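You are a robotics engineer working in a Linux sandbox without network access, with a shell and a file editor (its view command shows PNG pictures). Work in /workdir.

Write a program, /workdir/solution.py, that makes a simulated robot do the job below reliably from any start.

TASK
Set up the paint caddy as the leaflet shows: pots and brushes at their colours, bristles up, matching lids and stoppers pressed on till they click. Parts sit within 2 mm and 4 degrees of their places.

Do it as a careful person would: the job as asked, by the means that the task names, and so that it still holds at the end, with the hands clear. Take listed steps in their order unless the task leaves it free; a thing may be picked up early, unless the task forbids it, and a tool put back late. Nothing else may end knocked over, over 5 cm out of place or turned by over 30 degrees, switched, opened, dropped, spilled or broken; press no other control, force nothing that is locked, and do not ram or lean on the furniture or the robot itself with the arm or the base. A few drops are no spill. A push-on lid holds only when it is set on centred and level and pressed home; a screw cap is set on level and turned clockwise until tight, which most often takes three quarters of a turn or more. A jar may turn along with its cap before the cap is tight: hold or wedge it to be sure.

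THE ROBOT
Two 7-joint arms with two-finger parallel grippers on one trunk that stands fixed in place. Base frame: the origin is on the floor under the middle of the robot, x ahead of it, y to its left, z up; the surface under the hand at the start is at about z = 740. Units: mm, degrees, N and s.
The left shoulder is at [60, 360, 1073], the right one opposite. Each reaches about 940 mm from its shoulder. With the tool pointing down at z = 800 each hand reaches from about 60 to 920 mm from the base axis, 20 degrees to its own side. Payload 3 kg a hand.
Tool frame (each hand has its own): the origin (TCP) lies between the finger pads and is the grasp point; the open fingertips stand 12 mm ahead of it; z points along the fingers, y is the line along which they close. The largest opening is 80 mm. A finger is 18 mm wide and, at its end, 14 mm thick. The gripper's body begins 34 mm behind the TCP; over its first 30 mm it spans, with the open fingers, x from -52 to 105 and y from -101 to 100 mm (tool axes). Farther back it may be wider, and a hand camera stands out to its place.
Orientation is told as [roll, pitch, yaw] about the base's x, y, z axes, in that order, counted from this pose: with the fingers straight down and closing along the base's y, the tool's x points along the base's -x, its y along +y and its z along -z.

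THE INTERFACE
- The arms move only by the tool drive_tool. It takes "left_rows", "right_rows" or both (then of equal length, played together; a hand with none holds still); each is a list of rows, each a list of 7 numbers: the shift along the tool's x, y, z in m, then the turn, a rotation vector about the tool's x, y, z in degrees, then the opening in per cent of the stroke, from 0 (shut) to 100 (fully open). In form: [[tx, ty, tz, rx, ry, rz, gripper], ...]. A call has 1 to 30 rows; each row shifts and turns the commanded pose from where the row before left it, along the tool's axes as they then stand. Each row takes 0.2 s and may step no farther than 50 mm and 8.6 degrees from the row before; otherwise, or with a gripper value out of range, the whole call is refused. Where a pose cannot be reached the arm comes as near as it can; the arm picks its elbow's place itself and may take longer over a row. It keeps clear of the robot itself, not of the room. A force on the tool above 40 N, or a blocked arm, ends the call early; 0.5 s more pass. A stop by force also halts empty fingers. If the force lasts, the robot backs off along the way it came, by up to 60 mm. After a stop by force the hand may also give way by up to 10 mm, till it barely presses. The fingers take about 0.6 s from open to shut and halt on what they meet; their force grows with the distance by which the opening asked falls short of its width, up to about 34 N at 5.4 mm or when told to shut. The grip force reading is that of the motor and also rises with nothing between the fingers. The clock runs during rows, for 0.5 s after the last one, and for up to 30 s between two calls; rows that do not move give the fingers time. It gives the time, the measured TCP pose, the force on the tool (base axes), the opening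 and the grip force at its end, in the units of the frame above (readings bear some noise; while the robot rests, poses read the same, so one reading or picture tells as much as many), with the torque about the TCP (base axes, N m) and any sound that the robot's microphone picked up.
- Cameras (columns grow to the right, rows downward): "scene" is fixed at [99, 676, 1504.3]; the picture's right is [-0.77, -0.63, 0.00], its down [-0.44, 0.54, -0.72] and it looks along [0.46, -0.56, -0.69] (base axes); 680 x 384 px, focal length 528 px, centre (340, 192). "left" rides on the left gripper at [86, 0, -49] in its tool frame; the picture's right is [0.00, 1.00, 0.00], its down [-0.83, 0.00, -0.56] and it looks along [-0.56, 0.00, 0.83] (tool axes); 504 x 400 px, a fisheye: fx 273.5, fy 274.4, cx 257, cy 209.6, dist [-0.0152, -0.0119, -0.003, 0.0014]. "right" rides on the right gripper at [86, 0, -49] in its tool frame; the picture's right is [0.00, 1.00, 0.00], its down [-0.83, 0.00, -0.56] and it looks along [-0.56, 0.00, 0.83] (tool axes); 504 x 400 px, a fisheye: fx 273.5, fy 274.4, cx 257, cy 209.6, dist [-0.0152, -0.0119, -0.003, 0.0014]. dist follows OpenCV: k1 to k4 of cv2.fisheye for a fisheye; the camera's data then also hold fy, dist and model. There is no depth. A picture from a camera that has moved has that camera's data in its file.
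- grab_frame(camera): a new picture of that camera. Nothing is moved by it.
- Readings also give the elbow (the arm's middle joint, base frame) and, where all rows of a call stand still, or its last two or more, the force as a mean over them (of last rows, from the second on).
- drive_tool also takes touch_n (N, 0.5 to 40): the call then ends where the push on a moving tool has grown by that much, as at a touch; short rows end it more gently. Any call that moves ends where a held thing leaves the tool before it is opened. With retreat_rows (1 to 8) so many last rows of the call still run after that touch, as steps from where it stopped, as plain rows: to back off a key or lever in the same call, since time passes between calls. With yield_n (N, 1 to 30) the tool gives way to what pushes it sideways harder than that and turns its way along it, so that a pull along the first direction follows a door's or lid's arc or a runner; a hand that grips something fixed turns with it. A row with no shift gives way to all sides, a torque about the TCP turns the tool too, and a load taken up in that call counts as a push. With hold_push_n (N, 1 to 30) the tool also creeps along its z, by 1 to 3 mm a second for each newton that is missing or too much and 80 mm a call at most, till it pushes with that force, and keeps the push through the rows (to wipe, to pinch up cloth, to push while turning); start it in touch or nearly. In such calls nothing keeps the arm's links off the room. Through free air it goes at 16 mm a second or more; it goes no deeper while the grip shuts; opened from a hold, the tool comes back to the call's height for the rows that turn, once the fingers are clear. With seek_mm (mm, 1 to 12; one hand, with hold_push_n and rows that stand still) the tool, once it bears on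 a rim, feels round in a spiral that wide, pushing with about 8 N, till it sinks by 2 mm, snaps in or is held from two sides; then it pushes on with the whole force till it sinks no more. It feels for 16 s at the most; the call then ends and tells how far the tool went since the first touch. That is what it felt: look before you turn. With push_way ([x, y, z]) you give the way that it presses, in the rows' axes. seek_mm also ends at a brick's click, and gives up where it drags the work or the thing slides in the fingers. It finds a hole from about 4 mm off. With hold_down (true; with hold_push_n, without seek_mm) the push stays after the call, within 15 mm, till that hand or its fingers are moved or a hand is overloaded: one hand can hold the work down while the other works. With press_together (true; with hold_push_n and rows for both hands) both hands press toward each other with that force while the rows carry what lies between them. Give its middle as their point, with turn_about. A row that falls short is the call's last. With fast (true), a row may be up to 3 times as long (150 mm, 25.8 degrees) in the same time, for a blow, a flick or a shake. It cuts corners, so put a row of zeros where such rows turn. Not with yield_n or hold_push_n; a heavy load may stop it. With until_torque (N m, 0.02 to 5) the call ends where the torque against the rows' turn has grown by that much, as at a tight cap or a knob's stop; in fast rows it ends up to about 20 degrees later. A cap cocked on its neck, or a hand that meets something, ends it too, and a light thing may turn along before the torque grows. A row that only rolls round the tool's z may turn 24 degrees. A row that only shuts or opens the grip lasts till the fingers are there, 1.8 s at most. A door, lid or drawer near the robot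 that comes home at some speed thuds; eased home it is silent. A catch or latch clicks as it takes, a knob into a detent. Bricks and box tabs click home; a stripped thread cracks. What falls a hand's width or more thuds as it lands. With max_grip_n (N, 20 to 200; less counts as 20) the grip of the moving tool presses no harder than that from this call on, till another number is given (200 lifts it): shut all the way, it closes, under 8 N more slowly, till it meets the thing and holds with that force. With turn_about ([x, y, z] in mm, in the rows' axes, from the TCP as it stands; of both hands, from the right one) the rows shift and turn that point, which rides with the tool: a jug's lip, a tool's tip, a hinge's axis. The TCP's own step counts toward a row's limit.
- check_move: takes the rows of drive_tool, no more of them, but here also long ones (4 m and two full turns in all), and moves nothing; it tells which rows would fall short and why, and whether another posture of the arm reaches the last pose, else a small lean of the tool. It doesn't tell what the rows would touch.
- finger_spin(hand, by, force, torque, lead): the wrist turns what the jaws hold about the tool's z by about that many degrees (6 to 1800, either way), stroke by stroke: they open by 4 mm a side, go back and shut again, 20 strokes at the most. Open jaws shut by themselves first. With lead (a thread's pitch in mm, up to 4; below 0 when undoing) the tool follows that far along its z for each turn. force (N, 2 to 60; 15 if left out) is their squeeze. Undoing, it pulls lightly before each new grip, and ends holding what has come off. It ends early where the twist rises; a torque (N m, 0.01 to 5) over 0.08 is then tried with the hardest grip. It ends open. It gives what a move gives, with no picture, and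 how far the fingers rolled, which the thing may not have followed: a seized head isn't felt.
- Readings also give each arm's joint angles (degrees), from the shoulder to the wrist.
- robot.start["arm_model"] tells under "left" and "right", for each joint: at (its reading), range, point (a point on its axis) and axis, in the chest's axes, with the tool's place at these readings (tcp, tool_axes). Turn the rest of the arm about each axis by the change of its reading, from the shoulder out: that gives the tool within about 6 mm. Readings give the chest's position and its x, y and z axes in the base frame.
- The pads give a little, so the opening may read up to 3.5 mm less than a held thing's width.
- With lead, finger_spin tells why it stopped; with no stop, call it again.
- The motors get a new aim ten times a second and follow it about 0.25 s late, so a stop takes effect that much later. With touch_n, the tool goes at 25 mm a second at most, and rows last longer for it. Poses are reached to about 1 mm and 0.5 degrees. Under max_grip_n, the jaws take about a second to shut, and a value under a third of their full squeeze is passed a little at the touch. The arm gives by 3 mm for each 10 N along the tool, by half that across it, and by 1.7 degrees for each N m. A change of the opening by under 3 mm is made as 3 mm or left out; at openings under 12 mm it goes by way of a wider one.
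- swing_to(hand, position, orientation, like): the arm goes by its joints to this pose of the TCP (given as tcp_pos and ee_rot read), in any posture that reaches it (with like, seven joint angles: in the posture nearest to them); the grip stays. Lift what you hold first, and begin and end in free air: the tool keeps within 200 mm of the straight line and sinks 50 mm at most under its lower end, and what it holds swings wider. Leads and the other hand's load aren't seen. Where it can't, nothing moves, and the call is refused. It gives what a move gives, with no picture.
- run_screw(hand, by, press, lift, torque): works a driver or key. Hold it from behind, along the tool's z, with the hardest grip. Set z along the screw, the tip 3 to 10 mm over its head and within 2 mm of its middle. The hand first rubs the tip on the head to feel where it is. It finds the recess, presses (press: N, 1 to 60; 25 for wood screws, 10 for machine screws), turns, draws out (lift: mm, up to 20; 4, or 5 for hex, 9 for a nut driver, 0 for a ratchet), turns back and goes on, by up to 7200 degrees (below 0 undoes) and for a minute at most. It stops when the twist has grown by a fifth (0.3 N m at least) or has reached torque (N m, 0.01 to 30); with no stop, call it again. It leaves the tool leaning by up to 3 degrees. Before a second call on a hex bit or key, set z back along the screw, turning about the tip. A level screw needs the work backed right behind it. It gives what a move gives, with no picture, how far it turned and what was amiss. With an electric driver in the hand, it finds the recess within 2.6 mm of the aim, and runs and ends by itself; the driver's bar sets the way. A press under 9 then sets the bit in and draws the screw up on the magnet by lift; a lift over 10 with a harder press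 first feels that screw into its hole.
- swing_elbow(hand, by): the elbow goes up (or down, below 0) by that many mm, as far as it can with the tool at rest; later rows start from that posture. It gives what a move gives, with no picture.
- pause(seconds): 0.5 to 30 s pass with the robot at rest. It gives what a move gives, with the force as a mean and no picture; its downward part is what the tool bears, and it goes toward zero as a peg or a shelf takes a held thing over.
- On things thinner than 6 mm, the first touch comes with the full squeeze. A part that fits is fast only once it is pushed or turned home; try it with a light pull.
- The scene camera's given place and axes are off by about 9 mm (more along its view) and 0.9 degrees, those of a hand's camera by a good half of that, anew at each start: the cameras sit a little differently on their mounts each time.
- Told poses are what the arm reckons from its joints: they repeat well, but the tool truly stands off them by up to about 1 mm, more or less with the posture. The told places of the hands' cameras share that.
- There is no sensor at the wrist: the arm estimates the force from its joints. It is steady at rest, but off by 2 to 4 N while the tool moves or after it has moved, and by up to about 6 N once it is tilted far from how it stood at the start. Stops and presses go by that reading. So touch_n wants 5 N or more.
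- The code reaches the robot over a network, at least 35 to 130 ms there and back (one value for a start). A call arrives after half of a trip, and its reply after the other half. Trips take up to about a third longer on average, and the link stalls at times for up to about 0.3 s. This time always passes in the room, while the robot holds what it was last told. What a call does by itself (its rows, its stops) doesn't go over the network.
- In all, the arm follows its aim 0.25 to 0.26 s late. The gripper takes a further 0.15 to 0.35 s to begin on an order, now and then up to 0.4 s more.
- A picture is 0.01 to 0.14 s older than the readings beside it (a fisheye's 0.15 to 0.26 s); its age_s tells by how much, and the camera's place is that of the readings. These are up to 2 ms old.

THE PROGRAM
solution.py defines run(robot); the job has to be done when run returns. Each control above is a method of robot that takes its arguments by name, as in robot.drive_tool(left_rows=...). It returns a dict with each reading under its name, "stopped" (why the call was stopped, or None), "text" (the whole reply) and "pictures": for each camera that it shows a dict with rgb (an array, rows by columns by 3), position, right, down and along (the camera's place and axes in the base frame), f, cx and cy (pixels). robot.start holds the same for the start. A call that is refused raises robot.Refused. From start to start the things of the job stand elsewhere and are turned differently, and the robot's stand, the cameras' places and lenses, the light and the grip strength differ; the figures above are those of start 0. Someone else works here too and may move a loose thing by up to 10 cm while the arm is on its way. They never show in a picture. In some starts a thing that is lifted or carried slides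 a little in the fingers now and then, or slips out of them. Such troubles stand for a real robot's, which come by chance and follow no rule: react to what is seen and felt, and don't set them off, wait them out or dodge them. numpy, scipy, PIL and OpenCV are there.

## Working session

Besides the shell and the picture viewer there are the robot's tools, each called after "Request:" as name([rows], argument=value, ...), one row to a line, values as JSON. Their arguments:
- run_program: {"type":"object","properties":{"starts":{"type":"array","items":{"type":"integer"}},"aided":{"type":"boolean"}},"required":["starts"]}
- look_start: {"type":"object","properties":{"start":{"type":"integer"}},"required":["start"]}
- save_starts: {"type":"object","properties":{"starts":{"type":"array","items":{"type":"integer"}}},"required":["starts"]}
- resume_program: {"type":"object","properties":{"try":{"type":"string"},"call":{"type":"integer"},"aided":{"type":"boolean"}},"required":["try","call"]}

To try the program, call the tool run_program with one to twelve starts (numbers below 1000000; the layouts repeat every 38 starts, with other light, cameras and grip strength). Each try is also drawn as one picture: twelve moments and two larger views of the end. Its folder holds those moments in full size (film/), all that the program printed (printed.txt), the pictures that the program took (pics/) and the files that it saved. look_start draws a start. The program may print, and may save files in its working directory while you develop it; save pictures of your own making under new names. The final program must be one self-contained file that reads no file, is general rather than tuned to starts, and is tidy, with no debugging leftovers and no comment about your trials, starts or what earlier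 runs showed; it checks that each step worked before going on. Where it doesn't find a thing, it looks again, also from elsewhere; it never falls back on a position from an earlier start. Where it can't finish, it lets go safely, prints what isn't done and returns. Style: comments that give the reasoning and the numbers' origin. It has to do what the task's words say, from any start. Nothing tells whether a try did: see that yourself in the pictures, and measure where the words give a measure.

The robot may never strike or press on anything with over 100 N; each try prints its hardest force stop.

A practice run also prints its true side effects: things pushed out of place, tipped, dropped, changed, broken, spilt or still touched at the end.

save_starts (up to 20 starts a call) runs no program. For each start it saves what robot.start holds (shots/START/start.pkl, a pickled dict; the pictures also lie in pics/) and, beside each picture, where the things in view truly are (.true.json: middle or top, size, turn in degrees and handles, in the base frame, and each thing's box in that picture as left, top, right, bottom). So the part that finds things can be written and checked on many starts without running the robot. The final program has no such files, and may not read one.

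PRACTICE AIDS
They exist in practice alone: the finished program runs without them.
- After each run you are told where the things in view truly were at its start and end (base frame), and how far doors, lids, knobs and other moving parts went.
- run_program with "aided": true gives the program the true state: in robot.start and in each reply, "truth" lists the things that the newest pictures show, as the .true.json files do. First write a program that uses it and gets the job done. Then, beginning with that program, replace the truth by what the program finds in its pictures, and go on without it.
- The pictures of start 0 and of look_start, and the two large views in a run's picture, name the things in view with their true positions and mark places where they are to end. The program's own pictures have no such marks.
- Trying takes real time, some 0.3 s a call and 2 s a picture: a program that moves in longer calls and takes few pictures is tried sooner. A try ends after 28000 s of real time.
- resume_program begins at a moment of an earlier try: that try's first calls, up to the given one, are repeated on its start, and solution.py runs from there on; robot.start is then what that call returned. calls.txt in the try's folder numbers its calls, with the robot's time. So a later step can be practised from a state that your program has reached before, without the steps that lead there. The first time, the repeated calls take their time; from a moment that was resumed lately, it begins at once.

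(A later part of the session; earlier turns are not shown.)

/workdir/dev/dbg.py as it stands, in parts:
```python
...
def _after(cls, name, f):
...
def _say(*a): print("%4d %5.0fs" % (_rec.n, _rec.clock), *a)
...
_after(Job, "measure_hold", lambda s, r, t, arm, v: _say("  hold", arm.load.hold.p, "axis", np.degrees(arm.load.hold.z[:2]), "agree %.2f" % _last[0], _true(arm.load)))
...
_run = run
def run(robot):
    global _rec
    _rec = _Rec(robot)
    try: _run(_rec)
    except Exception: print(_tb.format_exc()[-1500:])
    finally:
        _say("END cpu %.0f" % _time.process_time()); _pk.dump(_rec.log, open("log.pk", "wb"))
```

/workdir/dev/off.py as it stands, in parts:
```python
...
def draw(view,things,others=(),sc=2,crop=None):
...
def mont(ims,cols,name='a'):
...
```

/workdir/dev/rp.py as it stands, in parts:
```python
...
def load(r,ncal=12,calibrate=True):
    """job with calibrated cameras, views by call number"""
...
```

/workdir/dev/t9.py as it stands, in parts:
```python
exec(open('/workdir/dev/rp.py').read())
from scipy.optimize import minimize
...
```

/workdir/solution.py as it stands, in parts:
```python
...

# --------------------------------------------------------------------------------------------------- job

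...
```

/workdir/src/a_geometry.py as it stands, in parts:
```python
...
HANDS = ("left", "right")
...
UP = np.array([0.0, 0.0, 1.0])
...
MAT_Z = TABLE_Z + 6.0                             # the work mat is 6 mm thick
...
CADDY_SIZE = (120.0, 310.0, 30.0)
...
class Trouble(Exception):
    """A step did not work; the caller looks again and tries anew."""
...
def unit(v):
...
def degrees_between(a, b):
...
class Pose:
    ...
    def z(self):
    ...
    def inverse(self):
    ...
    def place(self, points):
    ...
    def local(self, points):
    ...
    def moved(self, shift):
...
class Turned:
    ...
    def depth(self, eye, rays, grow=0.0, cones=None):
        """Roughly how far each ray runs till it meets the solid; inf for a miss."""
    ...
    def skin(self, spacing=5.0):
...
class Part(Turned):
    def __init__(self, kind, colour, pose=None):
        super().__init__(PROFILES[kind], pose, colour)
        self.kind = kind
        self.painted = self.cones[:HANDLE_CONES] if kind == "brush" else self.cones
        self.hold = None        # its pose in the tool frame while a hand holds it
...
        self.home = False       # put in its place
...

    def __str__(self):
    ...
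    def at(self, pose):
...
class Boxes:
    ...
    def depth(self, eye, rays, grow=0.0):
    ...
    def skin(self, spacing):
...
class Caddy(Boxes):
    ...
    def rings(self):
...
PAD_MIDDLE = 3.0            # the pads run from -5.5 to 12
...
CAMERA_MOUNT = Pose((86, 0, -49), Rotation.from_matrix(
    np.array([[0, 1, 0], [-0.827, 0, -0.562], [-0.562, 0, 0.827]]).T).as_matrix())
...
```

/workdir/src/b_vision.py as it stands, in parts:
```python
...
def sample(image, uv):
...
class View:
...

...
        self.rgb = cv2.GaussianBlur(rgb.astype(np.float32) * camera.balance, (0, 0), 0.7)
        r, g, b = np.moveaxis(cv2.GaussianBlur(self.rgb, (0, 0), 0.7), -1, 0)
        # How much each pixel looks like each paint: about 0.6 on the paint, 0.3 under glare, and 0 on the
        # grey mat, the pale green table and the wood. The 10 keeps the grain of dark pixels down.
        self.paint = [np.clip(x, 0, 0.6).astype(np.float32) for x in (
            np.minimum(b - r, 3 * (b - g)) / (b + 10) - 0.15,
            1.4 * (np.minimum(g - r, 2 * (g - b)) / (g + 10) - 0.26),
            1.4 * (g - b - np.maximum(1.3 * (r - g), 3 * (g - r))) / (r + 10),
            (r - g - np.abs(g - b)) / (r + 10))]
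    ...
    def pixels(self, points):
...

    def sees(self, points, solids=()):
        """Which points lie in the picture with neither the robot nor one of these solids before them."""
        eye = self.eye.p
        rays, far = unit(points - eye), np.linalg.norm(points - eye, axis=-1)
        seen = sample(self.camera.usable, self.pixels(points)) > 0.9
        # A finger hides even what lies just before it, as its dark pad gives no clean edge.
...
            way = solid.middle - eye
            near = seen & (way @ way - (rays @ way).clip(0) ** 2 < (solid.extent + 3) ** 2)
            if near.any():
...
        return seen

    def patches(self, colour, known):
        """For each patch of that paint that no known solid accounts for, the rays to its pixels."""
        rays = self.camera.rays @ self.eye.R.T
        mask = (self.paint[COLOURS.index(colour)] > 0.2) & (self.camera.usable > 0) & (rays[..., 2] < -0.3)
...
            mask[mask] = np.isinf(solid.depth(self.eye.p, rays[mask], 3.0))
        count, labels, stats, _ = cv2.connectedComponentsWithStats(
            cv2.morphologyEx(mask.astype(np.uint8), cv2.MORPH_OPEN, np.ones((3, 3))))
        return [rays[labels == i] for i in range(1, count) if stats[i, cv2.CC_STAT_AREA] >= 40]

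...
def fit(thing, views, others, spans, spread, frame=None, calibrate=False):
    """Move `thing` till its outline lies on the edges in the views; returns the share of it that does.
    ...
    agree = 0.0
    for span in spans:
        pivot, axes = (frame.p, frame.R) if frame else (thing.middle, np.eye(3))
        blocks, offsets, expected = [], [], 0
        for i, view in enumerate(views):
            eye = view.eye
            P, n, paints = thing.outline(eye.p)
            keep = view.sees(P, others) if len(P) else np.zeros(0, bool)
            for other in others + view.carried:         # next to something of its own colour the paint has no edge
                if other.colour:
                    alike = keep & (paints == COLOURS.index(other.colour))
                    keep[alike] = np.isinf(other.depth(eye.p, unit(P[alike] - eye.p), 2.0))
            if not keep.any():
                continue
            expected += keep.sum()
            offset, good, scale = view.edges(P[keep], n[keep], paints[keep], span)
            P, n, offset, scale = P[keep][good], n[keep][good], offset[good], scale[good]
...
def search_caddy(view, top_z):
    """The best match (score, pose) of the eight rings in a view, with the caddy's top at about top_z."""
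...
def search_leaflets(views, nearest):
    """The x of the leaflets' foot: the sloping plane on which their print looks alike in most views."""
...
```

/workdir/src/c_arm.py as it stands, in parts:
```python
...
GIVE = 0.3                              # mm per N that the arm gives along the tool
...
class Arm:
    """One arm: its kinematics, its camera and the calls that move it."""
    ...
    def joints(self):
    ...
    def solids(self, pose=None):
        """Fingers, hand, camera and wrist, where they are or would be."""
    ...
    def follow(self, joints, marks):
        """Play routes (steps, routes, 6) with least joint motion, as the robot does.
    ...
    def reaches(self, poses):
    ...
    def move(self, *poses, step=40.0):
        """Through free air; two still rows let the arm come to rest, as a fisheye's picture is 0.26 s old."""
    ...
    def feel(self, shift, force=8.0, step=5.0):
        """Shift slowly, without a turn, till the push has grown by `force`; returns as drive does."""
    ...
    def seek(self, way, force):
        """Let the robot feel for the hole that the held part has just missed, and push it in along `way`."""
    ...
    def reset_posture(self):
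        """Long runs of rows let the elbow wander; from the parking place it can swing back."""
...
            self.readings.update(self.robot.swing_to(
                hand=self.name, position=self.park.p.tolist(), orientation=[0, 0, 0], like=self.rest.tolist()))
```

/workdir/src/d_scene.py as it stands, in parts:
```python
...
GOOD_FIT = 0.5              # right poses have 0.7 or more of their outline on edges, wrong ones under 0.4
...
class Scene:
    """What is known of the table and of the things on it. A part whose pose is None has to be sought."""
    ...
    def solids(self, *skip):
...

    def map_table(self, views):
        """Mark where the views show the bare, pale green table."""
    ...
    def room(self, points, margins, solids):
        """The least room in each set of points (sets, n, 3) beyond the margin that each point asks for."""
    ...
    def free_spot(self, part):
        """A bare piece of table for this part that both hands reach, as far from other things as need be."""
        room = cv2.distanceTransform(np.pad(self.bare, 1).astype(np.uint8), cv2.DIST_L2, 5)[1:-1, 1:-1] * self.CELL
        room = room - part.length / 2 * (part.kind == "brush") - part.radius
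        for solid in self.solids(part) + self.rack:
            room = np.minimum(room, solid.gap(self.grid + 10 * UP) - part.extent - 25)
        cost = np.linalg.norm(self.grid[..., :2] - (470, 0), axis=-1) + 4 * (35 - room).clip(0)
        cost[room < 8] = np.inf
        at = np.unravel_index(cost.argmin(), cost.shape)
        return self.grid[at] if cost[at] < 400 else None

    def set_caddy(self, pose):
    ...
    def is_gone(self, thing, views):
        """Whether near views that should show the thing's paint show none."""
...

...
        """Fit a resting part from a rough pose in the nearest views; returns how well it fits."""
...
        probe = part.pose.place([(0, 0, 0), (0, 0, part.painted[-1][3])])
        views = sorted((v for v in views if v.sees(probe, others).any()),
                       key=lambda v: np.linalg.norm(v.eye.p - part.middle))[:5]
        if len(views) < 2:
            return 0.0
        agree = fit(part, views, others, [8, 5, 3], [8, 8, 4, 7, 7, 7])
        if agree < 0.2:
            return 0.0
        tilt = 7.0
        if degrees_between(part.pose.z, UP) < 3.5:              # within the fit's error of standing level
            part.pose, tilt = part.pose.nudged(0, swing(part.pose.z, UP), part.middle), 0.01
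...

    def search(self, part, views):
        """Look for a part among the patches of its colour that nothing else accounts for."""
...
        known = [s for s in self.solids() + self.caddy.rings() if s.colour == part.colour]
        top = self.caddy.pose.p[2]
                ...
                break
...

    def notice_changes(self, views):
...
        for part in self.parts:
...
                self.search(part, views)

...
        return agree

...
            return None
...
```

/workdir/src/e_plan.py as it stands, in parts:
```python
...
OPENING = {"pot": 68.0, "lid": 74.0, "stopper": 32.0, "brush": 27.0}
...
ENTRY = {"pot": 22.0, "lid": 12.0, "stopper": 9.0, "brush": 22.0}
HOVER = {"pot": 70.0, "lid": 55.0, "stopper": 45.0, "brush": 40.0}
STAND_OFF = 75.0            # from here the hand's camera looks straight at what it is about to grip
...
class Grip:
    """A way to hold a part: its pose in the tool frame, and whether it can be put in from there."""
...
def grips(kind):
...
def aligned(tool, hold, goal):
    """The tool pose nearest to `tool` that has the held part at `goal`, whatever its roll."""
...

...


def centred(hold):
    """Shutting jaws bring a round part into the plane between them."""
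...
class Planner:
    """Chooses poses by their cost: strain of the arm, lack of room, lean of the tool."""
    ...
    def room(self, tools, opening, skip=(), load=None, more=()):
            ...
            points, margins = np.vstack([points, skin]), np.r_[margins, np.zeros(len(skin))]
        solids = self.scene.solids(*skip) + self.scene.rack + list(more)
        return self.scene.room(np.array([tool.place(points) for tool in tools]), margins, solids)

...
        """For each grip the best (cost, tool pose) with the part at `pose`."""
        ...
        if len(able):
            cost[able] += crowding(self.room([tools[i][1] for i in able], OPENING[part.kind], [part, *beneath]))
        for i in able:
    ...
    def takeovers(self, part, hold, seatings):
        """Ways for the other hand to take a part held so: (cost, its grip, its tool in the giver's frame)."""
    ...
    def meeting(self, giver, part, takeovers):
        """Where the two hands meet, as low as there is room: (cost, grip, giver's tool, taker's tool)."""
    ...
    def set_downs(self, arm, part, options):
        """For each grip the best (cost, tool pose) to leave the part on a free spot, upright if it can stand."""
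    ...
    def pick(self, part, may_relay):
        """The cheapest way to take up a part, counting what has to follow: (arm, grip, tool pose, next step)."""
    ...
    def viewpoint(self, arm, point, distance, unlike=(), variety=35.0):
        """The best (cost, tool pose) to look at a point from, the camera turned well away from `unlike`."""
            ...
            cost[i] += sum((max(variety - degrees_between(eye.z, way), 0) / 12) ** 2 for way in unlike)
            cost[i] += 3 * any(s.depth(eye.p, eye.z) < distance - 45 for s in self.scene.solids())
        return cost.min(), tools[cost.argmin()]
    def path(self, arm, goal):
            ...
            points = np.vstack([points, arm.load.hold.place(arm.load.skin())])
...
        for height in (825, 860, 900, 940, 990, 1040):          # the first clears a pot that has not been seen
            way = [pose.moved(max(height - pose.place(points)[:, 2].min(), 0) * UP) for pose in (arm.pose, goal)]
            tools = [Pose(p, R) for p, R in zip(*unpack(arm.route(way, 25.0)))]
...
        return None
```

```bash
cd /workdir && python - <<'E'
b=open('src/b_vision.py').read()
b=b.replace('''    """One picture, with the hand's pose at that time and the solids of the robot that may hide things."""

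    def __init__(self, camera, rgb, tool, robot_solids):
        self.camera, self.tool, self.robot_solids = camera, tool, robot_solids
''','''    """One picture, with the hand's pose at that time and what may hide things: the robot and what it carries."""

    def __init__(self, camera, rgb, tool, robot_solids, carried=()):
        self.camera, self.tool, self.robot_solids, self.carried = camera, tool, robot_solids, list(carried)
''')
old=b[b.index('    def sees(self'):b.index('    def patches(')]
b=b.replace(old,'''    def sees(self, points, solids=()):
        """Which points lie in the picture with neither the robot nor one of these solids before them."""
        eye = self.eye.p
        rays, far = unit(points - eye), np.linalg.norm(points - eye, axis=-1)
        seen = sample(self.camera.usable, self.pixels(points)) > 0.9
        # A finger hides even what lies just before it, as its dark pad gives no clean edge.
        hiding = [(s, 1.5, 3.0) for s in self.robot_solids]
        hiding += [(s, 1.0 if s.colour else 0.0, -2.0) for s in self.carried + list(solids)]
        for solid, grow, slack in hiding:
            way = solid.middle - eye
            near = seen & (way @ way - (rays @ way).clip(0) ** 2 < (solid.extent + 3) ** 2)
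            if near.any():
                seen[near] = solid.depth(eye, rays[near], grow) > far[near] + slack
        return seen

''')
b=b.replace("            for other in others:            # next to","            for other in others + view.carried:         # next to")
b=b.replace("        for solid in known:\n","        for solid in known + self.carried:\n")
open('src/b_vision.py','w').write(b)

d=open('src/d_scene.py').read()
d=d.replace('''        return [s for s in [self.caddy] + self.parts if s and s.pose and s not in skip]''','''        """The caddy and the parts that rest somewhere."""
        things = [self.caddy] + [part for part in self.parts if not part.hold]
        return [thing for thing in things if thing and thing.pose and thing not in skip]''')
d=d.replace("def refit(self, part, views, ignore=None):","def refit(self, part, views):").replace("self.solids(part, ignore)","self.solids(part)")
d=d.replace("        lost, part.pose = part.pose, None\n","        part.pose = None\n")
old=d[d.index('    def notice_changes('):]
d=d.replace(old,'''    def notice_changes(self, views):
        """Loose parts may be moved at any time: seek those that are gone, or still missing, in these views."""
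        for part in self.parts:
            if not part.home and not part.hold and (part.pose is None or self.is_gone(part, views)):
                self.search(part, views)

    def track_caddy(self, view):
        """Follow the small shifts that pushing parts in gives the caddy; returns how well it fits."""
        seen = Caddy(self.caddy.pose)
        agree = fit(seen, [view], self.solids(self.caddy), [6, 4, 2, 1], [4, 4, 0.01, 0.01, 0.01, 1.5], seen.pose)
        if agree > 0.35:
            self.set_caddy(seen.pose)
        return agree

    def is_seated(self, part, views):
        """Whether the views show the part in its place; None if they show too little of it to tell."""
        seat = self.caddy.seat(part)
        trial = part.at(seat)
        if self.is_gone(part, views):
            return False
        others = self.solids(part) + [ring for ring in self.caddy.rings() if ring.colour == part.colour]
        if fit(trial, views, others, [4, 2, 1], [2, 2, 2, 2, 2, 0.01]) < 0.4:
            return None
        return np.linalg.norm(trial.pose.p - seat.p) < 3 and degrees_between(trial.pose.z, seat.z) < 4
''')
open('src/d_scene.py','w').write(d)

e=open('src/e_job.py').read()
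e=e.replace("\nOFFSET = np.zeros(3)","")
e=e.replace('''        for height in (825, 860, 900, 940, 990, 1040):          # the first clears a pot that has not been seen
''','''        other = self.other(arm)
        in_the_way = other.solids() + [other.load] * bool(other.load)
        for height in (825, 860, 900, 940, 990, 1040):          # the first clears a pot that has not been seen
''').replace('''            room = self.room(tools, arm.opening, load=arm.load, more=self.other(arm).solids())
            if room.min() > 20 and arm.reaches(way + [goal]):
                return way + [goal]
''','''            if self.room(tools, arm.opening, load=arm.load, more=in_the_way).min() > 20:
                return way + [goal] if arm.reaches(way + [goal]) else None
''').replace("self.scene.solids(load, *skip)","self.scene.solids(*skip)").replace("self.scene.solids(arm.load))","self.scene.solids())")
e=e.replace("def stances(self, arm, part, pose, options, beneath=[]):","def stances(self, arm, part, pose, options, beneath=()):").replace("[part] + beneath))","[part, *beneath]))")
head=e[:e.index('# --------------------------------------------------------------------------------------------------- job')]
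open('src/e_plan.py','w').write(head.rstrip('\n')+'\n')
import os; os.remove('src/e_job.py')
E
cat > src/f_job.py <<'E'


# --------------------------------------------------------------------------------------------------- job

TRIES = 6                   # troubles with one part before the next one has its turn
PRESS = 28.0                # push fits take up to about 25 N


class Job:
    def __init__(self, robot):
        self.robot = robot
        readings = dict(robot.start)
        self.arms = {hand: Arm(robot, hand, readings) for hand in HANDS}
        self.scene = Scene()
        self.planner = Planner(self.scene, self.arms)

    # ---- moving and looking

    def travel(self, arm, goal):
        """Through free air to a pose; the other arm first gets out of the way, unless it holds out a part."""
        other = self.planner.other(arm)
        if not other.load:
            self.park(other)
        path = self.planner.path(arm, goal)
        if path is None:
            self.park(arm)
            path = self.planner.path(arm, goal)
        if path is None:
            raise Trouble(f"the {arm.name} arm finds no way")
        arm.move(*path)

    def park(self, arm):
        if np.linalg.norm(arm.pose.p - arm.park.p) > 30:
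            path = self.planner.path(arm, arm.park)
            if path is None:                        # high over everything, the joints may go their own way
                arm.move(arm.pose.moved(max(1060 - arm.pose.p[2], 0) * UP))
            else:
                arm.move(*path)
        arm.reset_posture()

    def view(self, arm, picture):
        carried = [a.load.at(a.load.pose) for a in self.arms.values() if a.load]
        return View(arm.camera, picture["rgb"], arm.pose, arm.solids()[:2] + self.planner.other(arm).solids(), carried)

    def look(self, arm):
        return self.view(arm, self.robot.grab_frame(camera=arm.name)["pictures"][arm.name])

    def look_at(self, point, distance, arm=None, unlike=(), variety=35.0):
        """A view of the point as a list, which is empty if no hand can get one."""
        arms = [arm] if arm else [a for a in self.arms.values() if a.load] or self.arms.values()
        (cost, tool), arm = min(((self.planner.viewpoint(a, point, distance, unlike, variety), a) for a in arms),
                                key=lambda option: option[0][0])
        if np.isinf(cost):
            return []
        self.travel(arm, tool)
        return [self.look(arm)]

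    def look_around(self, point, distance, count=2):
        views = []
        for _ in range(count):
            views += self.look_at(point, distance, unlike=[view.eye.z for view in views])
        return views

    def sweep(self, around):
        """Pairs of views of `around`, and then of the whole table, the nearest spots first."""
        spots = [(x, y, MAT_Z) for x in (350, 560, 760) for y in (-400, -170, 60, 290, 520)]
        for spot in sorted(np.array([(*around[:2], MAT_Z)] + spots), key=lambda s: np.linalg.norm(s - around)):
            yield self.look_around(spot, 320)

    # ---- finding things

    def find_caddy(self, views, around):
        for views in itertools.chain([views], self.sweep(around)):
            matches = [search_caddy(view, MAT_Z + CADDY_SIZE[2]) for view in views]
            score, pose = max(matches, key=lambda match: match[0], default=(0, None))
            if score > 0.27:                        # the rings score 0.3 and more, other patterns under 0.25
                return pose
        raise Trouble("the caddy is nowhere to be seen")

    def measure_caddy(self):
        """Find the caddy anew after it has been moved."""
        scene = self.scene
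        views = self.look_around(scene.caddy.pose.p, 280, 3)
        guesses = itertools.chain([scene.caddy.pose], (search_caddy(view, scene.caddy.pose.p[2])[1] for view in views))
        before = scene.caddy.pose
        for guess in guesses:
            scene.set_caddy(guess)
            for spans in ([10, 8, 6], [4, 2, 1]):
                seen = Caddy(scene.caddy.pose)
                agree = fit(seen, views, scene.solids(scene.caddy), spans, [15, 15, 4, 3, 3, 5])
                scene.set_caddy(seen.pose)
            if agree > GOOD_FIT:
                scene.notice_changes(views)
                return
        scene.set_caddy(before)
        raise Trouble("the caddy cannot be made out")

    def survey(self):
        """Find the caddy, calibrate the cameras on it, then find the leaflets, the parts and the bare table."""
        scene = self.scene
        first = [self.view(arm, self.robot.start["pictures"][arm.name]) for arm in self.arms.values()]
        between_hands = np.mean([arm.pose.p for arm in self.arms.values()], 0)
        caddy = scene.caddy = Caddy(self.find_caddy(first, between_hands))
        # Till they are measured, the leaflets are taken to stand right behind the caddy.
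        scene.leaflet_x = caddy.pose.place(caddy.skin(400))[:, 0].max() + 20
        views = []
        for arm in self.arms.values():
            # A camera's shift and turn on its mount only come apart if the views differ in way and distance.
            for along, distance in ((0, 300), (60, 230), (-60, 230), (0, 210), (-80, 260), (80, 260)):
                unlike = [view.eye.z for view in views if view.camera is arm.camera]
                views += self.look_at(caddy.pose.place((0, along, 0)), distance, arm, unlike, 45.0)
                if len(views) == 1:
                    caddy.pose = self.find_caddy(views, caddy.pose.p)
        for spans in ([10, 8, 6], [4, 3], [2, 1.5, 1]):
            agree = fit(caddy, views, [], spans, [20, 20, 5, 3, 3, 5], calibrate=True)
        if agree < 0.65:
            raise Trouble("the views of the caddy do not agree")
        scene.leaflet_x = search_leaflets(first + views, scene.leaflet_x - 20)
        for y, arm in ((-200, "right"), (-50, "right"), (200, "left"), (380, "left")):
            views += self.look_at(np.array([scene.leaflet_x - 130, y, MAT_Z]), 300, self.arms[arm])
        scene.notice_changes(first + views)
        scene.map_table(first + views)

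    def find(self, part):
        for views in self.sweep(part.last_seen if part.last_seen is not None else self.scene.caddy.pose.p):
            self.scene.notice_changes(views)
            self.scene.map_table(views)
            if part.pose:
                return
        raise Trouble("it is nowhere to be seen")

    # ---- handling a part

    def close_on(self, arm, part):
        """Shut the jaws and check by their opening that they hold the part; returns how it sits in them."""
        arm.grip(0)
        hold = centred(arm.pose.inverse() @ part.pose)
        height = hold.local(PAD_MIDDLE * UP)[2]
        widths = [2 * r for r0, r1, h0, h1 in part.cones if h0 - 12 < height < h1 + 12 for r in (r0, r1)]
        if not min(widths) - 4 < arm.width < max(widths) + 2.5:             # the pads give by up to 3.5 mm
            arm.grip(OPENING[part.kind])
            arm.move(arm.pose.moved(-STAND_OFF * arm.pose.z), step=15.0)
            raise Trouble("the jaws did not meet it")
        return hold

    def approach(self, arm, tool, way):
        """Feel the way to a grip against `way`; the later legs take out the error of the first."""
        for back, gain in ((14, 1.0), (6, 0.6), (0, 0.4)):
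            for force in (8.0, 12.0):               # the force reading drifts by some newtons, so ask twice
                error = tool.p + back * way - arm.pose.p
                stopped, _ = arm.feel(gain * error + (1 - gain) * (error @ way) * way, force, step=10.0)
                if not stopped:
                    break
            if stopped and np.linalg.norm(arm.pose.p - tool.p) > 4:
                arm.move(arm.pose.moved(STAND_OFF * way), step=15.0)
                raise Trouble("the fingers met something on their way")
        if stopped:
            arm.move(arm.pose.moved(1.0 * way))

    def take_up(self, part, may_relay):
        """Look at the part from two sides, grip it and lift it; returns the step that is to follow."""
        scene = self.scene
        arm, grip, tool, step = self.planner.pick(part, may_relay)
        if abs(arm.joints[2]) > 50:                 # the elbow has wandered far to one side
            self.park(arm)
        arm.grip(OPENING[part.kind])
        believed = part.at(part.pose)
        above = tool.moved(STAND_OFF * way_up(part))
        views = self.look_at(part.middle, 200, arm, [(above @ CAMERA_MOUNT).z])
        self.travel(arm, above)
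        views.append(self.look(arm))
        if scene.refit(part, views) < GOOD_FIT:
            part.pose = None
        scene.notice_changes(views)
        if part.pose is None or np.linalg.norm(part.middle - believed.middle) > 15 \
                or degrees_between(part.pose.z, believed.pose.z) > 15:
            raise Trouble("it is not where it was")
        if scene.is_gone(scene.caddy, views):
            self.measure_caddy()
            raise Trouble("the caddy has been moved")
        tool, way = aligned(tool, grip.hold, part.pose), way_up(part)
        if self.planner.room([tool], arm.opening, [part])[0] < 0:
            raise Trouble("there is less room round it than it seemed")
        arm.move(tool.moved(STAND_OFF * way))
        self.approach(arm, tool, way)
        part.hold, arm.load = self.close_on(arm, part), part
        part.placing = grip.placing
        arm.move(arm.pose.moved(35 * way), step=12.0)
        return step

    def let_go(self, arm, way):
        """Ease off, open, and draw back along `way`."""
        part = arm.load
        for _ in range(3):
            if arm.force @ way > 7:
                arm.move(arm.pose.moved(GIVE * (arm.force @ way) * way))
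        arm.load = part.hold = None
        arm.grip(OPENING[part.kind])
        arm.move(arm.pose.moved((STAND_OFF + 20) * way), step=15.0)

    def measure_hold(self, arm, views):
        """How the part really sits in the fingers: it may have slid along them or swung between them."""
        part = arm.load
        for view in views:
            view.carried = []
        best = (0.3, None)
        for slid in (0, 8, 16):
            trial = part.at(part.pose.moved(-slid * UP))
            agree = fit(trial, views, self.scene.solids(), [7, 4, 2, 1], [1.5, 0.5, 3, 0.7, 4, 0.7], arm.pose)
            best = max(best, (agree, trial.pose), key=lambda b: b[0])
            if agree > 0.6:
                break
        if best[1] is None:
            raise Trouble("it does not sit in the fingers as it should")
        part.pose, part.hold = best[1], arm.pose.inverse() @ best[1]
        for view in views:
            view.carried = [part.at(part.pose)]

    def hand_over(self, giver):
        """Pass the part to the other hand, which takes it so that it can be put in."""
        part, taker = giver.load, self.planner.other(giver)
        seatings = self.planner.seatings(taker, part, grips(part.kind))
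        cost, grip, give, take = self.planner.meeting(giver, part, self.planner.takeovers(part, part.hold, seatings))
        if np.isinf(cost):
            raise Trouble("the hands find no way to pass it")
        self.travel(giver, give)
        taker.grip(OPENING[part.kind])
        self.travel(taker, take.moved(-STAND_OFF * take.z))
        self.measure_hold(giver, [self.look(giver), self.look(taker)])
        take = aligned(take, grip.hold, part.pose)
        taker.move(take.moved(-0.6 * STAND_OFF * take.z))
        self.approach(taker, take, -take.z)
        part.hold = self.close_on(taker, part)
        giver.load, taker.load, part.placing = None, part, True
        giver.grip(OPENING[part.kind])
        giver.move(giver.pose.moved(-STAND_OFF * giver.pose.z), step=20.0)
        self.park(giver)

    def set_down(self, arm):
        """Leave the part on a free spot of the table, where either hand can take it anew."""
        part = arm.load
        grip = Grip(part.hold, part.placing)
        _, tool = self.planner.set_downs(arm, part, [grip])[grip]
        if tool is None:
            raise Trouble("there is no free spot to leave it on")
        self.travel(arm, tool.moved(35 * UP))
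        arm.feel(tool.p - 8 * UP - arm.pose.p, 6.0, step=3.0)
        self.let_go(arm, UP)

    def insert(self, arm):
        """Measure the part and the caddy from just above, put the part in, press it home and check it."""
        part, scene = arm.load, self.scene
        entry, pressed = ENTRY[part.kind], part.kind in ("lid", "stopper")
        grip = Grip(part.hold, True)
        for last_try in (False, True):
            _, tool = self.planner.seatings(arm, part, [grip])[grip]
            if tool is None:
                raise Trouble("the hand cannot bring it to its place")
            self.travel(arm, tool.moved((entry + HOVER[part.kind]) * scene.caddy.pose.z))
            view = self.look(arm)
            self.measure_hold(arm, [view])
            if scene.track_caddy(view) > (0.35 if last_try else 0.6):
                break
            self.measure_caddy()
        else:
            raise Trouble("the caddy cannot be made out")
        seat = scene.caddy.seat(part)

        def short():
            return (part.pose.p - seat.p) @ seat.z

        arm.move(aligned(tool, part.hold, seat).moved((entry + 24) * seat.z), step=20.0)
        # The joints stick by up to a millimetre, so full corrections overshoot; shrinking ones settle to 0.5.
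        for gap, gain in ((14, 0.7), (8, 0.5), (3, 0.4)):
            aside = seat.p + short() * seat.z - part.pose.p
            if arm.feel(gain * aside - (short() - entry - gap) * seat.z)[0]:
                break
        _, heard = arm.feel(-(short() + 6) * seat.z, 7.0, step=3.0)
        print("   touch", aside, short(), heard)
        if short() > 4 or pressed and "snap" not in heard:
            _, heard = arm.seek(-seat.z, PRESS if pressed else 10.0)
        print("   end", part.pose.p - seat.p, heard, arm.force)
        if short() > 5 and not (pressed and "snap" in heard):
            arm.move(arm.pose.moved((entry + 35) * seat.z), step=10.0)
            raise Trouble("it did not go in")
        self.let_go(arm, seat.z)
        part.home, part.pose = True, seat
        view = self.look(arm)
        scene.track_caddy(view)
        print("   seated", scene.is_seated(part, [view]))

    def recover(self):
        """After a trouble: see which hand still holds something, and get the empty ones clear."""
        for arm in self.arms.values():
            part = arm.load
            if part and arm.width < 2 * min(min(cone[:2]) for cone in part.cones) - 4:
                arm.load = part.hold = part.pose = None
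                part.last_seen = arm.pose.p
                arm.grip(OPENING[part.kind])

    def finish(self, part):
        """Bring one part home; after each trouble, go on from wherever that has left it."""
        troubles = relays = in_hand = 0
        step = None
        while not part.home and troubles < TRIES:
            arm = next((a for a in self.arms.values() if a.load), None)
            try:
                if arm is None:
                    if part.pose is None:
                        self.find(part)
                    part.last_seen, in_hand = part.middle, 0
                    step = self.take_up(part, relays < 2)
                elif step == "relay" or in_hand >= 2:
                    relays += 1
                    self.set_down(arm)
                elif step == "pass":
                    self.hand_over(arm)
                    step = "insert"
                else:
                    self.insert(arm)
            except (Trouble, self.robot.Refused) as trouble:
                print(f"{part}: {trouble}")
                troubles, in_hand = troubles + 1, in_hand + 1
                self.recover()
        if not part.home:
            raise Trouble("gave up")


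def run(robot):
    job = Job(robot)
    job.survey()
    for part in job.scene.parts:
        job.finish(part)
    for arm in job.arms.values():
        job.park(arm)
E
python - <<'E'
a=open('/workdir/src/a_geometry.py').read()
a=a.replace('''        self.home = False       # put in its place
''','''        self.placing = False    # held so that it can be put in
        self.home = False       # put in its place
        self.last_seen = None   # where to begin looking if it gets lost
''')
open('/workdir/src/a_geometry.py','w').write(a)
e=open('/workdir/src/e_plan.py').read()
e=e.replace('''def centred(hold):''','''def way_up(part):
    """The way along which a resting part is approached and lifted."""
    return part.pose.z if part.pose.z[2] > 0.9 else UP


def centred(hold):''')
open('/workdir/src/e_plan.py','w').write(e)
c=open('/workdir/src/c_arm.py').read()
c=c.replace('''        if np.abs(self.joints - self.rest).max() > 25:''','''        if np.abs(self.joints - self.rest).max() > 25 or np.linalg.norm(self.pose.p - self.park.p) > 30:''')
open('/workdir/src/c_arm.py','w').write(c)
g=open('/workdir/dev/dbg.py').read()
g=g.replace('''_after(Job, "check_caddy", lambda s, r, t, v: _say("  caddy", r and r.pose.p - s.scene.caddy.pose.p, "agree %.2f" % _last[0]))''','''_after(Scene, "track_caddy", lambda s, r, t, v: _say("  caddy", s.caddy.pose.p, "agree %.2f" % r))''').replace("[:330]","[:230]")
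g=g.replace('''        _say("END cpu''','''        print("\\n" * 2500); _say("END cpu''') if False else g
open('/workdir/dev/dbg.py','w').write(g)
E
dev/mk.sh
```

```text
(no output)
```

Request:
run_program(starts=[1], aided=true)

```text
start 1: the program ran to its end; ended at 862 s after 491 calls; force stops 0; side effects: ca brush green is still touched; picture: runs/013_start1/film.png
truly, at the start (base frame, mm): paint caddy middle [580.0, 105.0, 761.0], turned -90.0 degrees; non-spill pot middle [655.0, 327.0, 775.0], turned -90.0 degrees; chubby brush middle [739.0, 128.0, 764.0], turned -90.0 degrees; non-spill pot middle [525.0, 342.0, 775.0], turned -123.0 degrees; chubby brush middle [739.0, 36.0, 764.0], turned -90.0 degrees; non-spill pot middle [720.0, 408.0, 775.0], turned -48.0 degrees; chubby brush middle [739.0, 82.0, 764.0], turned -90.0 degrees; non-spill pot middle [616.0, 429.0, 775.0], turned 115.0 degrees; chubby brush middle [739.0, 174.0, 764.0], turned -90.0 degrees; funnel lid middle [545.0, -223.0, 753.0], turned -115.0 degrees; pot stopper middle [741.0, -85.0, 758.0], turned 85.0 degrees; funnel lid middle [708.0, -257.0, 753.0], turned -88.0 degrees; pot stopper middle [806.0, -19.0, 758.0], turned -29.0 degrees; funnel lid middle [539.0, -105.0, 753.0], turned 117.0 degrees; pot stopper middle [798.0, 266.0, 758.0], turned 53.0 degrees; funnel lid middle [655.0, -117.0, 753.0], turned 0.0 degrees
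truly, at the end (base frame, mm): paint caddy middle [581.0, 107.0, 761.0], turned -90.0 degrees; non-spill pot middle [566.0, 221.0, 783.0], turned -56.0 degrees; chubby brush middle [739.0, 128.0, 764.0], turned -90.0 degrees; chubby brush middle [739.0, 36.0, 764.0], turned -90.0 degrees; non-spill pot middle [564.0, 69.0, 783.0], turned -42.0 degrees; chubby brush middle [618.0, 69.0, 899.0], turned 162.0 degrees; non-spill pot middle [564.0, -7.0, 783.0], turned 46.0 degrees; chubby brush middle [622.0, -7.0, 821.0], turned -48.0 degrees; funnel lid middle [566.0, 221.0, 809.0], turned 55.0 degrees; pot stopper middle [566.0, 220.0, 819.0], turned -53.0 degrees; funnel lid middle [565.0, 144.0, 809.0], turned -125.0 degrees; pot stopper middle [565.0, 144.0, 819.0], turned 87.0 degrees; funnel lid middle [564.0, 69.0, 809.0], turned 120.0 degrees; pot stopper middle [564.0, 69.0, 819.0], turned -153.0 degrees; funnel lid middle [564.0, -7.0, 809.0], turned 146.0 degrees; pot stopper middle [563.0, -7.0, 819.0], turned -94.0 degrees
caddy [581.4 104.7 776. ] agree 0.82
   touch [-0.2  0.4 -0. ] 1.077970737396061 
   [392 drive_tool] the right tool went since the first touch: [0.2, 0.7, -0.1]
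   end [0.5 1.7 0.9]  [-2.2  0.6  7.9]
 396   696s   caddy [580.9 107.1 776. ] agree 0.83
   seated None
 396   696s PLAN blue brush [739.7 173.7 764.7] left pass phi -90 lean/yaw [-0. -0. -0.] cpu 0.8
 411   719s   grip left 11.5 err [0.8 0.6 1.4] tilt 90/90 hold [58.1  0.   7.6]
 419   730s   hold [58.4  0.3  8.4] axis [-57.3  -0.2] agree 0.73 err [0.1 0.4 0. ] tilt 46/46
 424   737s   grip right 10.8 err [0.1 0.4 0. ] tilt 46/45 hold [  0.1   0.  114.9]
 432   751s   hold [  1.8   0.5 112.2] axis [-0.7 -0.3] agree 0.84 err [ 0.5 -0.2  2.8] tilt 1/0
 432   751s   caddy [580.8 107.1 776. ] agree 0.89
   touch [ 0.6 -0.2  0. ] -1.6283035177145835 
   end [-0.   0.3 -1.6]  [ 0.9 -0.9 -0.5]
 440   762s   caddy [580.5 106.9 776. ] agree 0.88
   seated True
 440   762s PLAN green brush [739.5  81.9 764.2] left pass phi -90 lean/yaw [ 0.  0. -0.] cpu 1.0
 454   783s   grip left 11.5 err [0.9 0.4 1. ] tilt 90/90 hold [58.   0.   7.2]
 462   794s   hold [58.3  0.3  6.8] axis [-57.3  -0.1] agree 0.92 err [ 0.3 -0.5  0.1] tilt 47/46
 467   800s   grip right 11.0 err [ 0.3 -0.5  0.1] tilt 47/46 hold [ -0.   -0.  115.6]
 474   811s   hold [ -6.1   0.3 114.1] axis [ 3.  -0.2] agree 0.26 err [ 2.3 -1.4  1.7] tilt 3/0
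 474   811s   caddy [580.6 106.9 776. ] agree 0.93
   touch [-0.6 -0.2 -0. ] 23.031756245806353 
   [480 drive_tool] the right tool went since the first touch: [-0.5, -0.9, -1.3]
   end [ 0.6  0.6 21.5]  [1.4 0.2 6.6]
green brush: it did not go in
 484   837s   hold [ -9.4   1.3 112.4] axis [ 4.8 -0.7] agree 0.36 err [ 2.6 -1.9  1.7] tilt 2/2
 484   837s   caddy [580.6 107.1 776. ] agree 0.94
   touch [ 0.2 -0.2  0. ] 23.016047531505812 
   [490 drive_tool] the right tool went since the first touch: [-0.3, -0.8, -1.3]
   end [ 1.2  0.4 21.6]  [2.7 0.3 6.2]
green brush: it did not go in
green brush: there is no free spot to leave it on
green brush: there is no free spot to leave it on
green brush: there is no free spot to leave it on
green brush: there is no free spot to leave it on
Traceback (most recent call last):
  File "solution.py", line 1510, in run
    try: _run(_rec)
         ~~~~^^^^^^
  File "solution.py", line 1457, in run
    job.finish(part)
    ~~~~~~~~~~^^^^^^
  File "solution.py", line 1450, in finish
    raise Trouble("gave up")
<run_path>.Trouble: gave up

 491   862s END cpu 25
```

```bash
cd /workdir && grep -v "  grip" runs/013_start1/printed.txt | cut -c1-150 | sed -n '24,92p'; cat > dev/t10.py <<'E'
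exec(open('/workdir/dev/rp.py').read())
job,V,log=load(13); print(list(V)[-30:])
ims=[]
for n in list(V)[-14:]:
    ims.append(cv2.putText(draw(V[n],[],sc=1),str(n),(5,20),0,.7,(0,255,255),2))
mont(ims[1:2]+ims[4:7]+ims[9:],3)
E
cd dev && python t10.py
```

```text
 130   191s PLAN red pot [655.3 327.5 774.5] left insert phi 0 lean/yaw [ 0. -0. 38.] cpu 0.3
red pot: the fingers met something on their way
 141   208s PLAN red pot [655.5 327.3 774.6] left insert phi 0 lean/yaw [ 0. -0. 63.] cpu 0.2
red pot: it is not where it was
 148   215s PLAN red pot [680.1 281.5 775. ] left insert phi 0 lean/yaw [ 0. -0. 52.] cpu 0.3
 164   235s   hold [-0.6  0.3 48.4] axis [-0.1  0.1] agree 0.77 err [ 0.  -0.  -0.1] tilt 0/1
 164   235s   caddy [580.4 105.2 776. ] agree 0.98
   touch [ 0.2  0.2 -0. ] 0.5930934221880343 
   end [ 0.2 -0.1  0.6]  [-1.6 -0.4  2.4]
 172   246s   caddy [580.5 105.4 776. ] agree 0.98
   seated True
 172   246s PLAN blue lid [ 655.1 -117.   752.9] right insert phi 0 lean/yaw [  0.  -0. 170.] cpu 0.4
 192   280s   hold [ 0.5  0.  14.6] axis [ 0.5 -0.1] agree 1.00 err [-0.8  0.2 -0. ] tilt 1/0
 192   280s   caddy [580.2 105.2 776. ] agree 0.98
   touch [ 0.1 -0.   0. ] 11.620126391272574 
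   [198 drive_tool] the right tool went since the first touch: [-0.4, 0.2, -0.1]
   end [0.4 0.5 1.4]  [-1.1 -0.1  6.6]
 201   307s   caddy [579.4 105.5 776. ] agree 1.00
   seated True
 201   307s PLAN green lid [ 539.  -105.1  753.3] left insert phi 0 lean/yaw [  0.   0. -60.] cpu 0.6
 219   333s   hold [-0.9  0.1 14.8] axis [1.2 0.1] agree 0.91 err [ 0.6 -0.2 -0.6] tilt 1/0
 219   333s   caddy [579.8 105.3 776. ] agree 0.94
   touch [-0.1  0.2 -0. ] 1.4428606458110278 
   [225 drive_tool] the left tool went since the first touch: [-0.1, -0.5, -0.2]
   end [ 0.8 -1.1  0.9]  [-0.5  3.2  9.1]
 229   362s   caddy [580.8 105.5 776. ] agree 0.93
   seated True
 229   362s PLAN yellow lid [ 708.8 -257.6  752. ] right insert phi 15 lean/yaw [-5.  0. 85.] cpu 0.5
 248   389s   hold [-2.9  0.2 15.6] axis [15.1 -0.3] agree 0.94 err [-0.4 -0.4  0.1] tilt 1/1
 248   389s   caddy [580.2 105.2 776. ] agree 0.95
   touch [-0.3 -0.4  0. ] 2.1553445693919238 
   [254 drive_tool] the right tool went since the first touch: [0.6, -0.1, -0.3]
   end [1.2 0.7 1.4]  [ 0.6 -0.1  7.3]
 258   418s   caddy [580.8 107.  776. ] agree 0.96
   seated True
 258   418s PLAN red lid [ 545.  -223.   752.6] left insert phi 0 lean/yaw [   0.    0. -221.] cpu 0.5
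 277   453s   hold [-0.4  0.3 14.4] axis [ 1.  -0.2] agree 0.91 err [ 0.6  0.4 -0.3] tilt 1/0
 277   453s   caddy [581.1 106.7 776. ] agree 0.83
   touch [0.2 0.  0. ] 1.6694757528411774 
   [283 drive_tool] the left tool went since the first touch: [0.8, -0.5, -0.1]
   end [ 1.6 -0.7  1.2]  [-3.5  1.9  9.7]
 287   481s   caddy [581.1 106.4 776. ] agree 0.82
   seated True
 287   481s PLAN blue stopper [787.2 322.1 757.8] left insert phi 0 lean/yaw [  0.   0. -15.] cpu 0.3
 303   501s   hold [-0.3  0.2 23.5] axis [-0.8 -0. ] agree 0.87 err [-175.4   77.2  113.9] tilt 1/0
 303   501s   caddy [581.7 106.8 776. ] agree 0.95
   touch [ 0.5 -0.2  0. ] 0.9550843184437156 
   [309 drive_tool] the left tool went since the first touch: [1.2, 1.4, -0.1]
   end [1.6 0.3 0.6]  [-6.5 -3.  11.7]
 313   530s   caddy [581.  106.3 776. ] agree 0.95
   seated None
 313   530s PLAN green stopper [798.6 266.1 756.9] left insert phi 0 lean/yaw [ 0. -0.  5.] cpu 0.3
 330   555s   hold [ 1.3  0.1 24.4] axis [-1.7 -0. ] agree 0.85 err [-0.3  0.5 -0.6] tilt 1/1
 330   555s   caddy [580.6 106.3 776. ] agree 0.95
   touch [ 0.3  0.5 -0. ] 0.616311279769717 
   [336 drive_tool] the left tool went since the first touch: [-1.7, -2.0, -0.1]
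   end [-0.2 -2.6  0.1]  [-1.4 -0.6  9.2]
 340   584s   caddy [582.3 102.9 776. ] agree 0.94
   seated None
 340   584s PLAN yellow stopper [806.3 -19.  757.8] right insert phi -15 lean/yaw [  3. -15.  11.] cpu 0.3
 360   616s   hold [ 7.2 -0.1 23.1] axis [-16.7   0. ] agree 0.84 err [ 1.3 -1.8  1.6] tilt 2/0
 360   616s   caddy [582.2 102.8 776. ] agree 0.96
   touch [-0.1 -0.3  0. ] 7.573652311093848 
   [366 drive_tool] the right tool went since the first touch: [0.3, -0.7, -0.2]
   end [ 1.4 -1.   1.8]  [0.8 0.9 7.2]
 370   645s   caddy [581.2 104.8 776. ] agree 0.92
   seated None
 370   645s PLAN red stopper [741.4 -85.4 757.4] right insert phi 0 lean/yaw [  0.   0. 119.] cpu 0.3
 386   667s   hold [ 0.   0.2 22.9] axis [-0.3 -0.1] agree 0.71 err [-0.2 -0.2  0.7] tilt 1/0
[277, 287, 291, 294, 303, 313, 317, 320, 330, 340, 348, 351, 360, 370, 374, 377, 386, 396, 403, 406, 418, 419, 432, 440, 446, 449, 461, 462, 474, 484]
```

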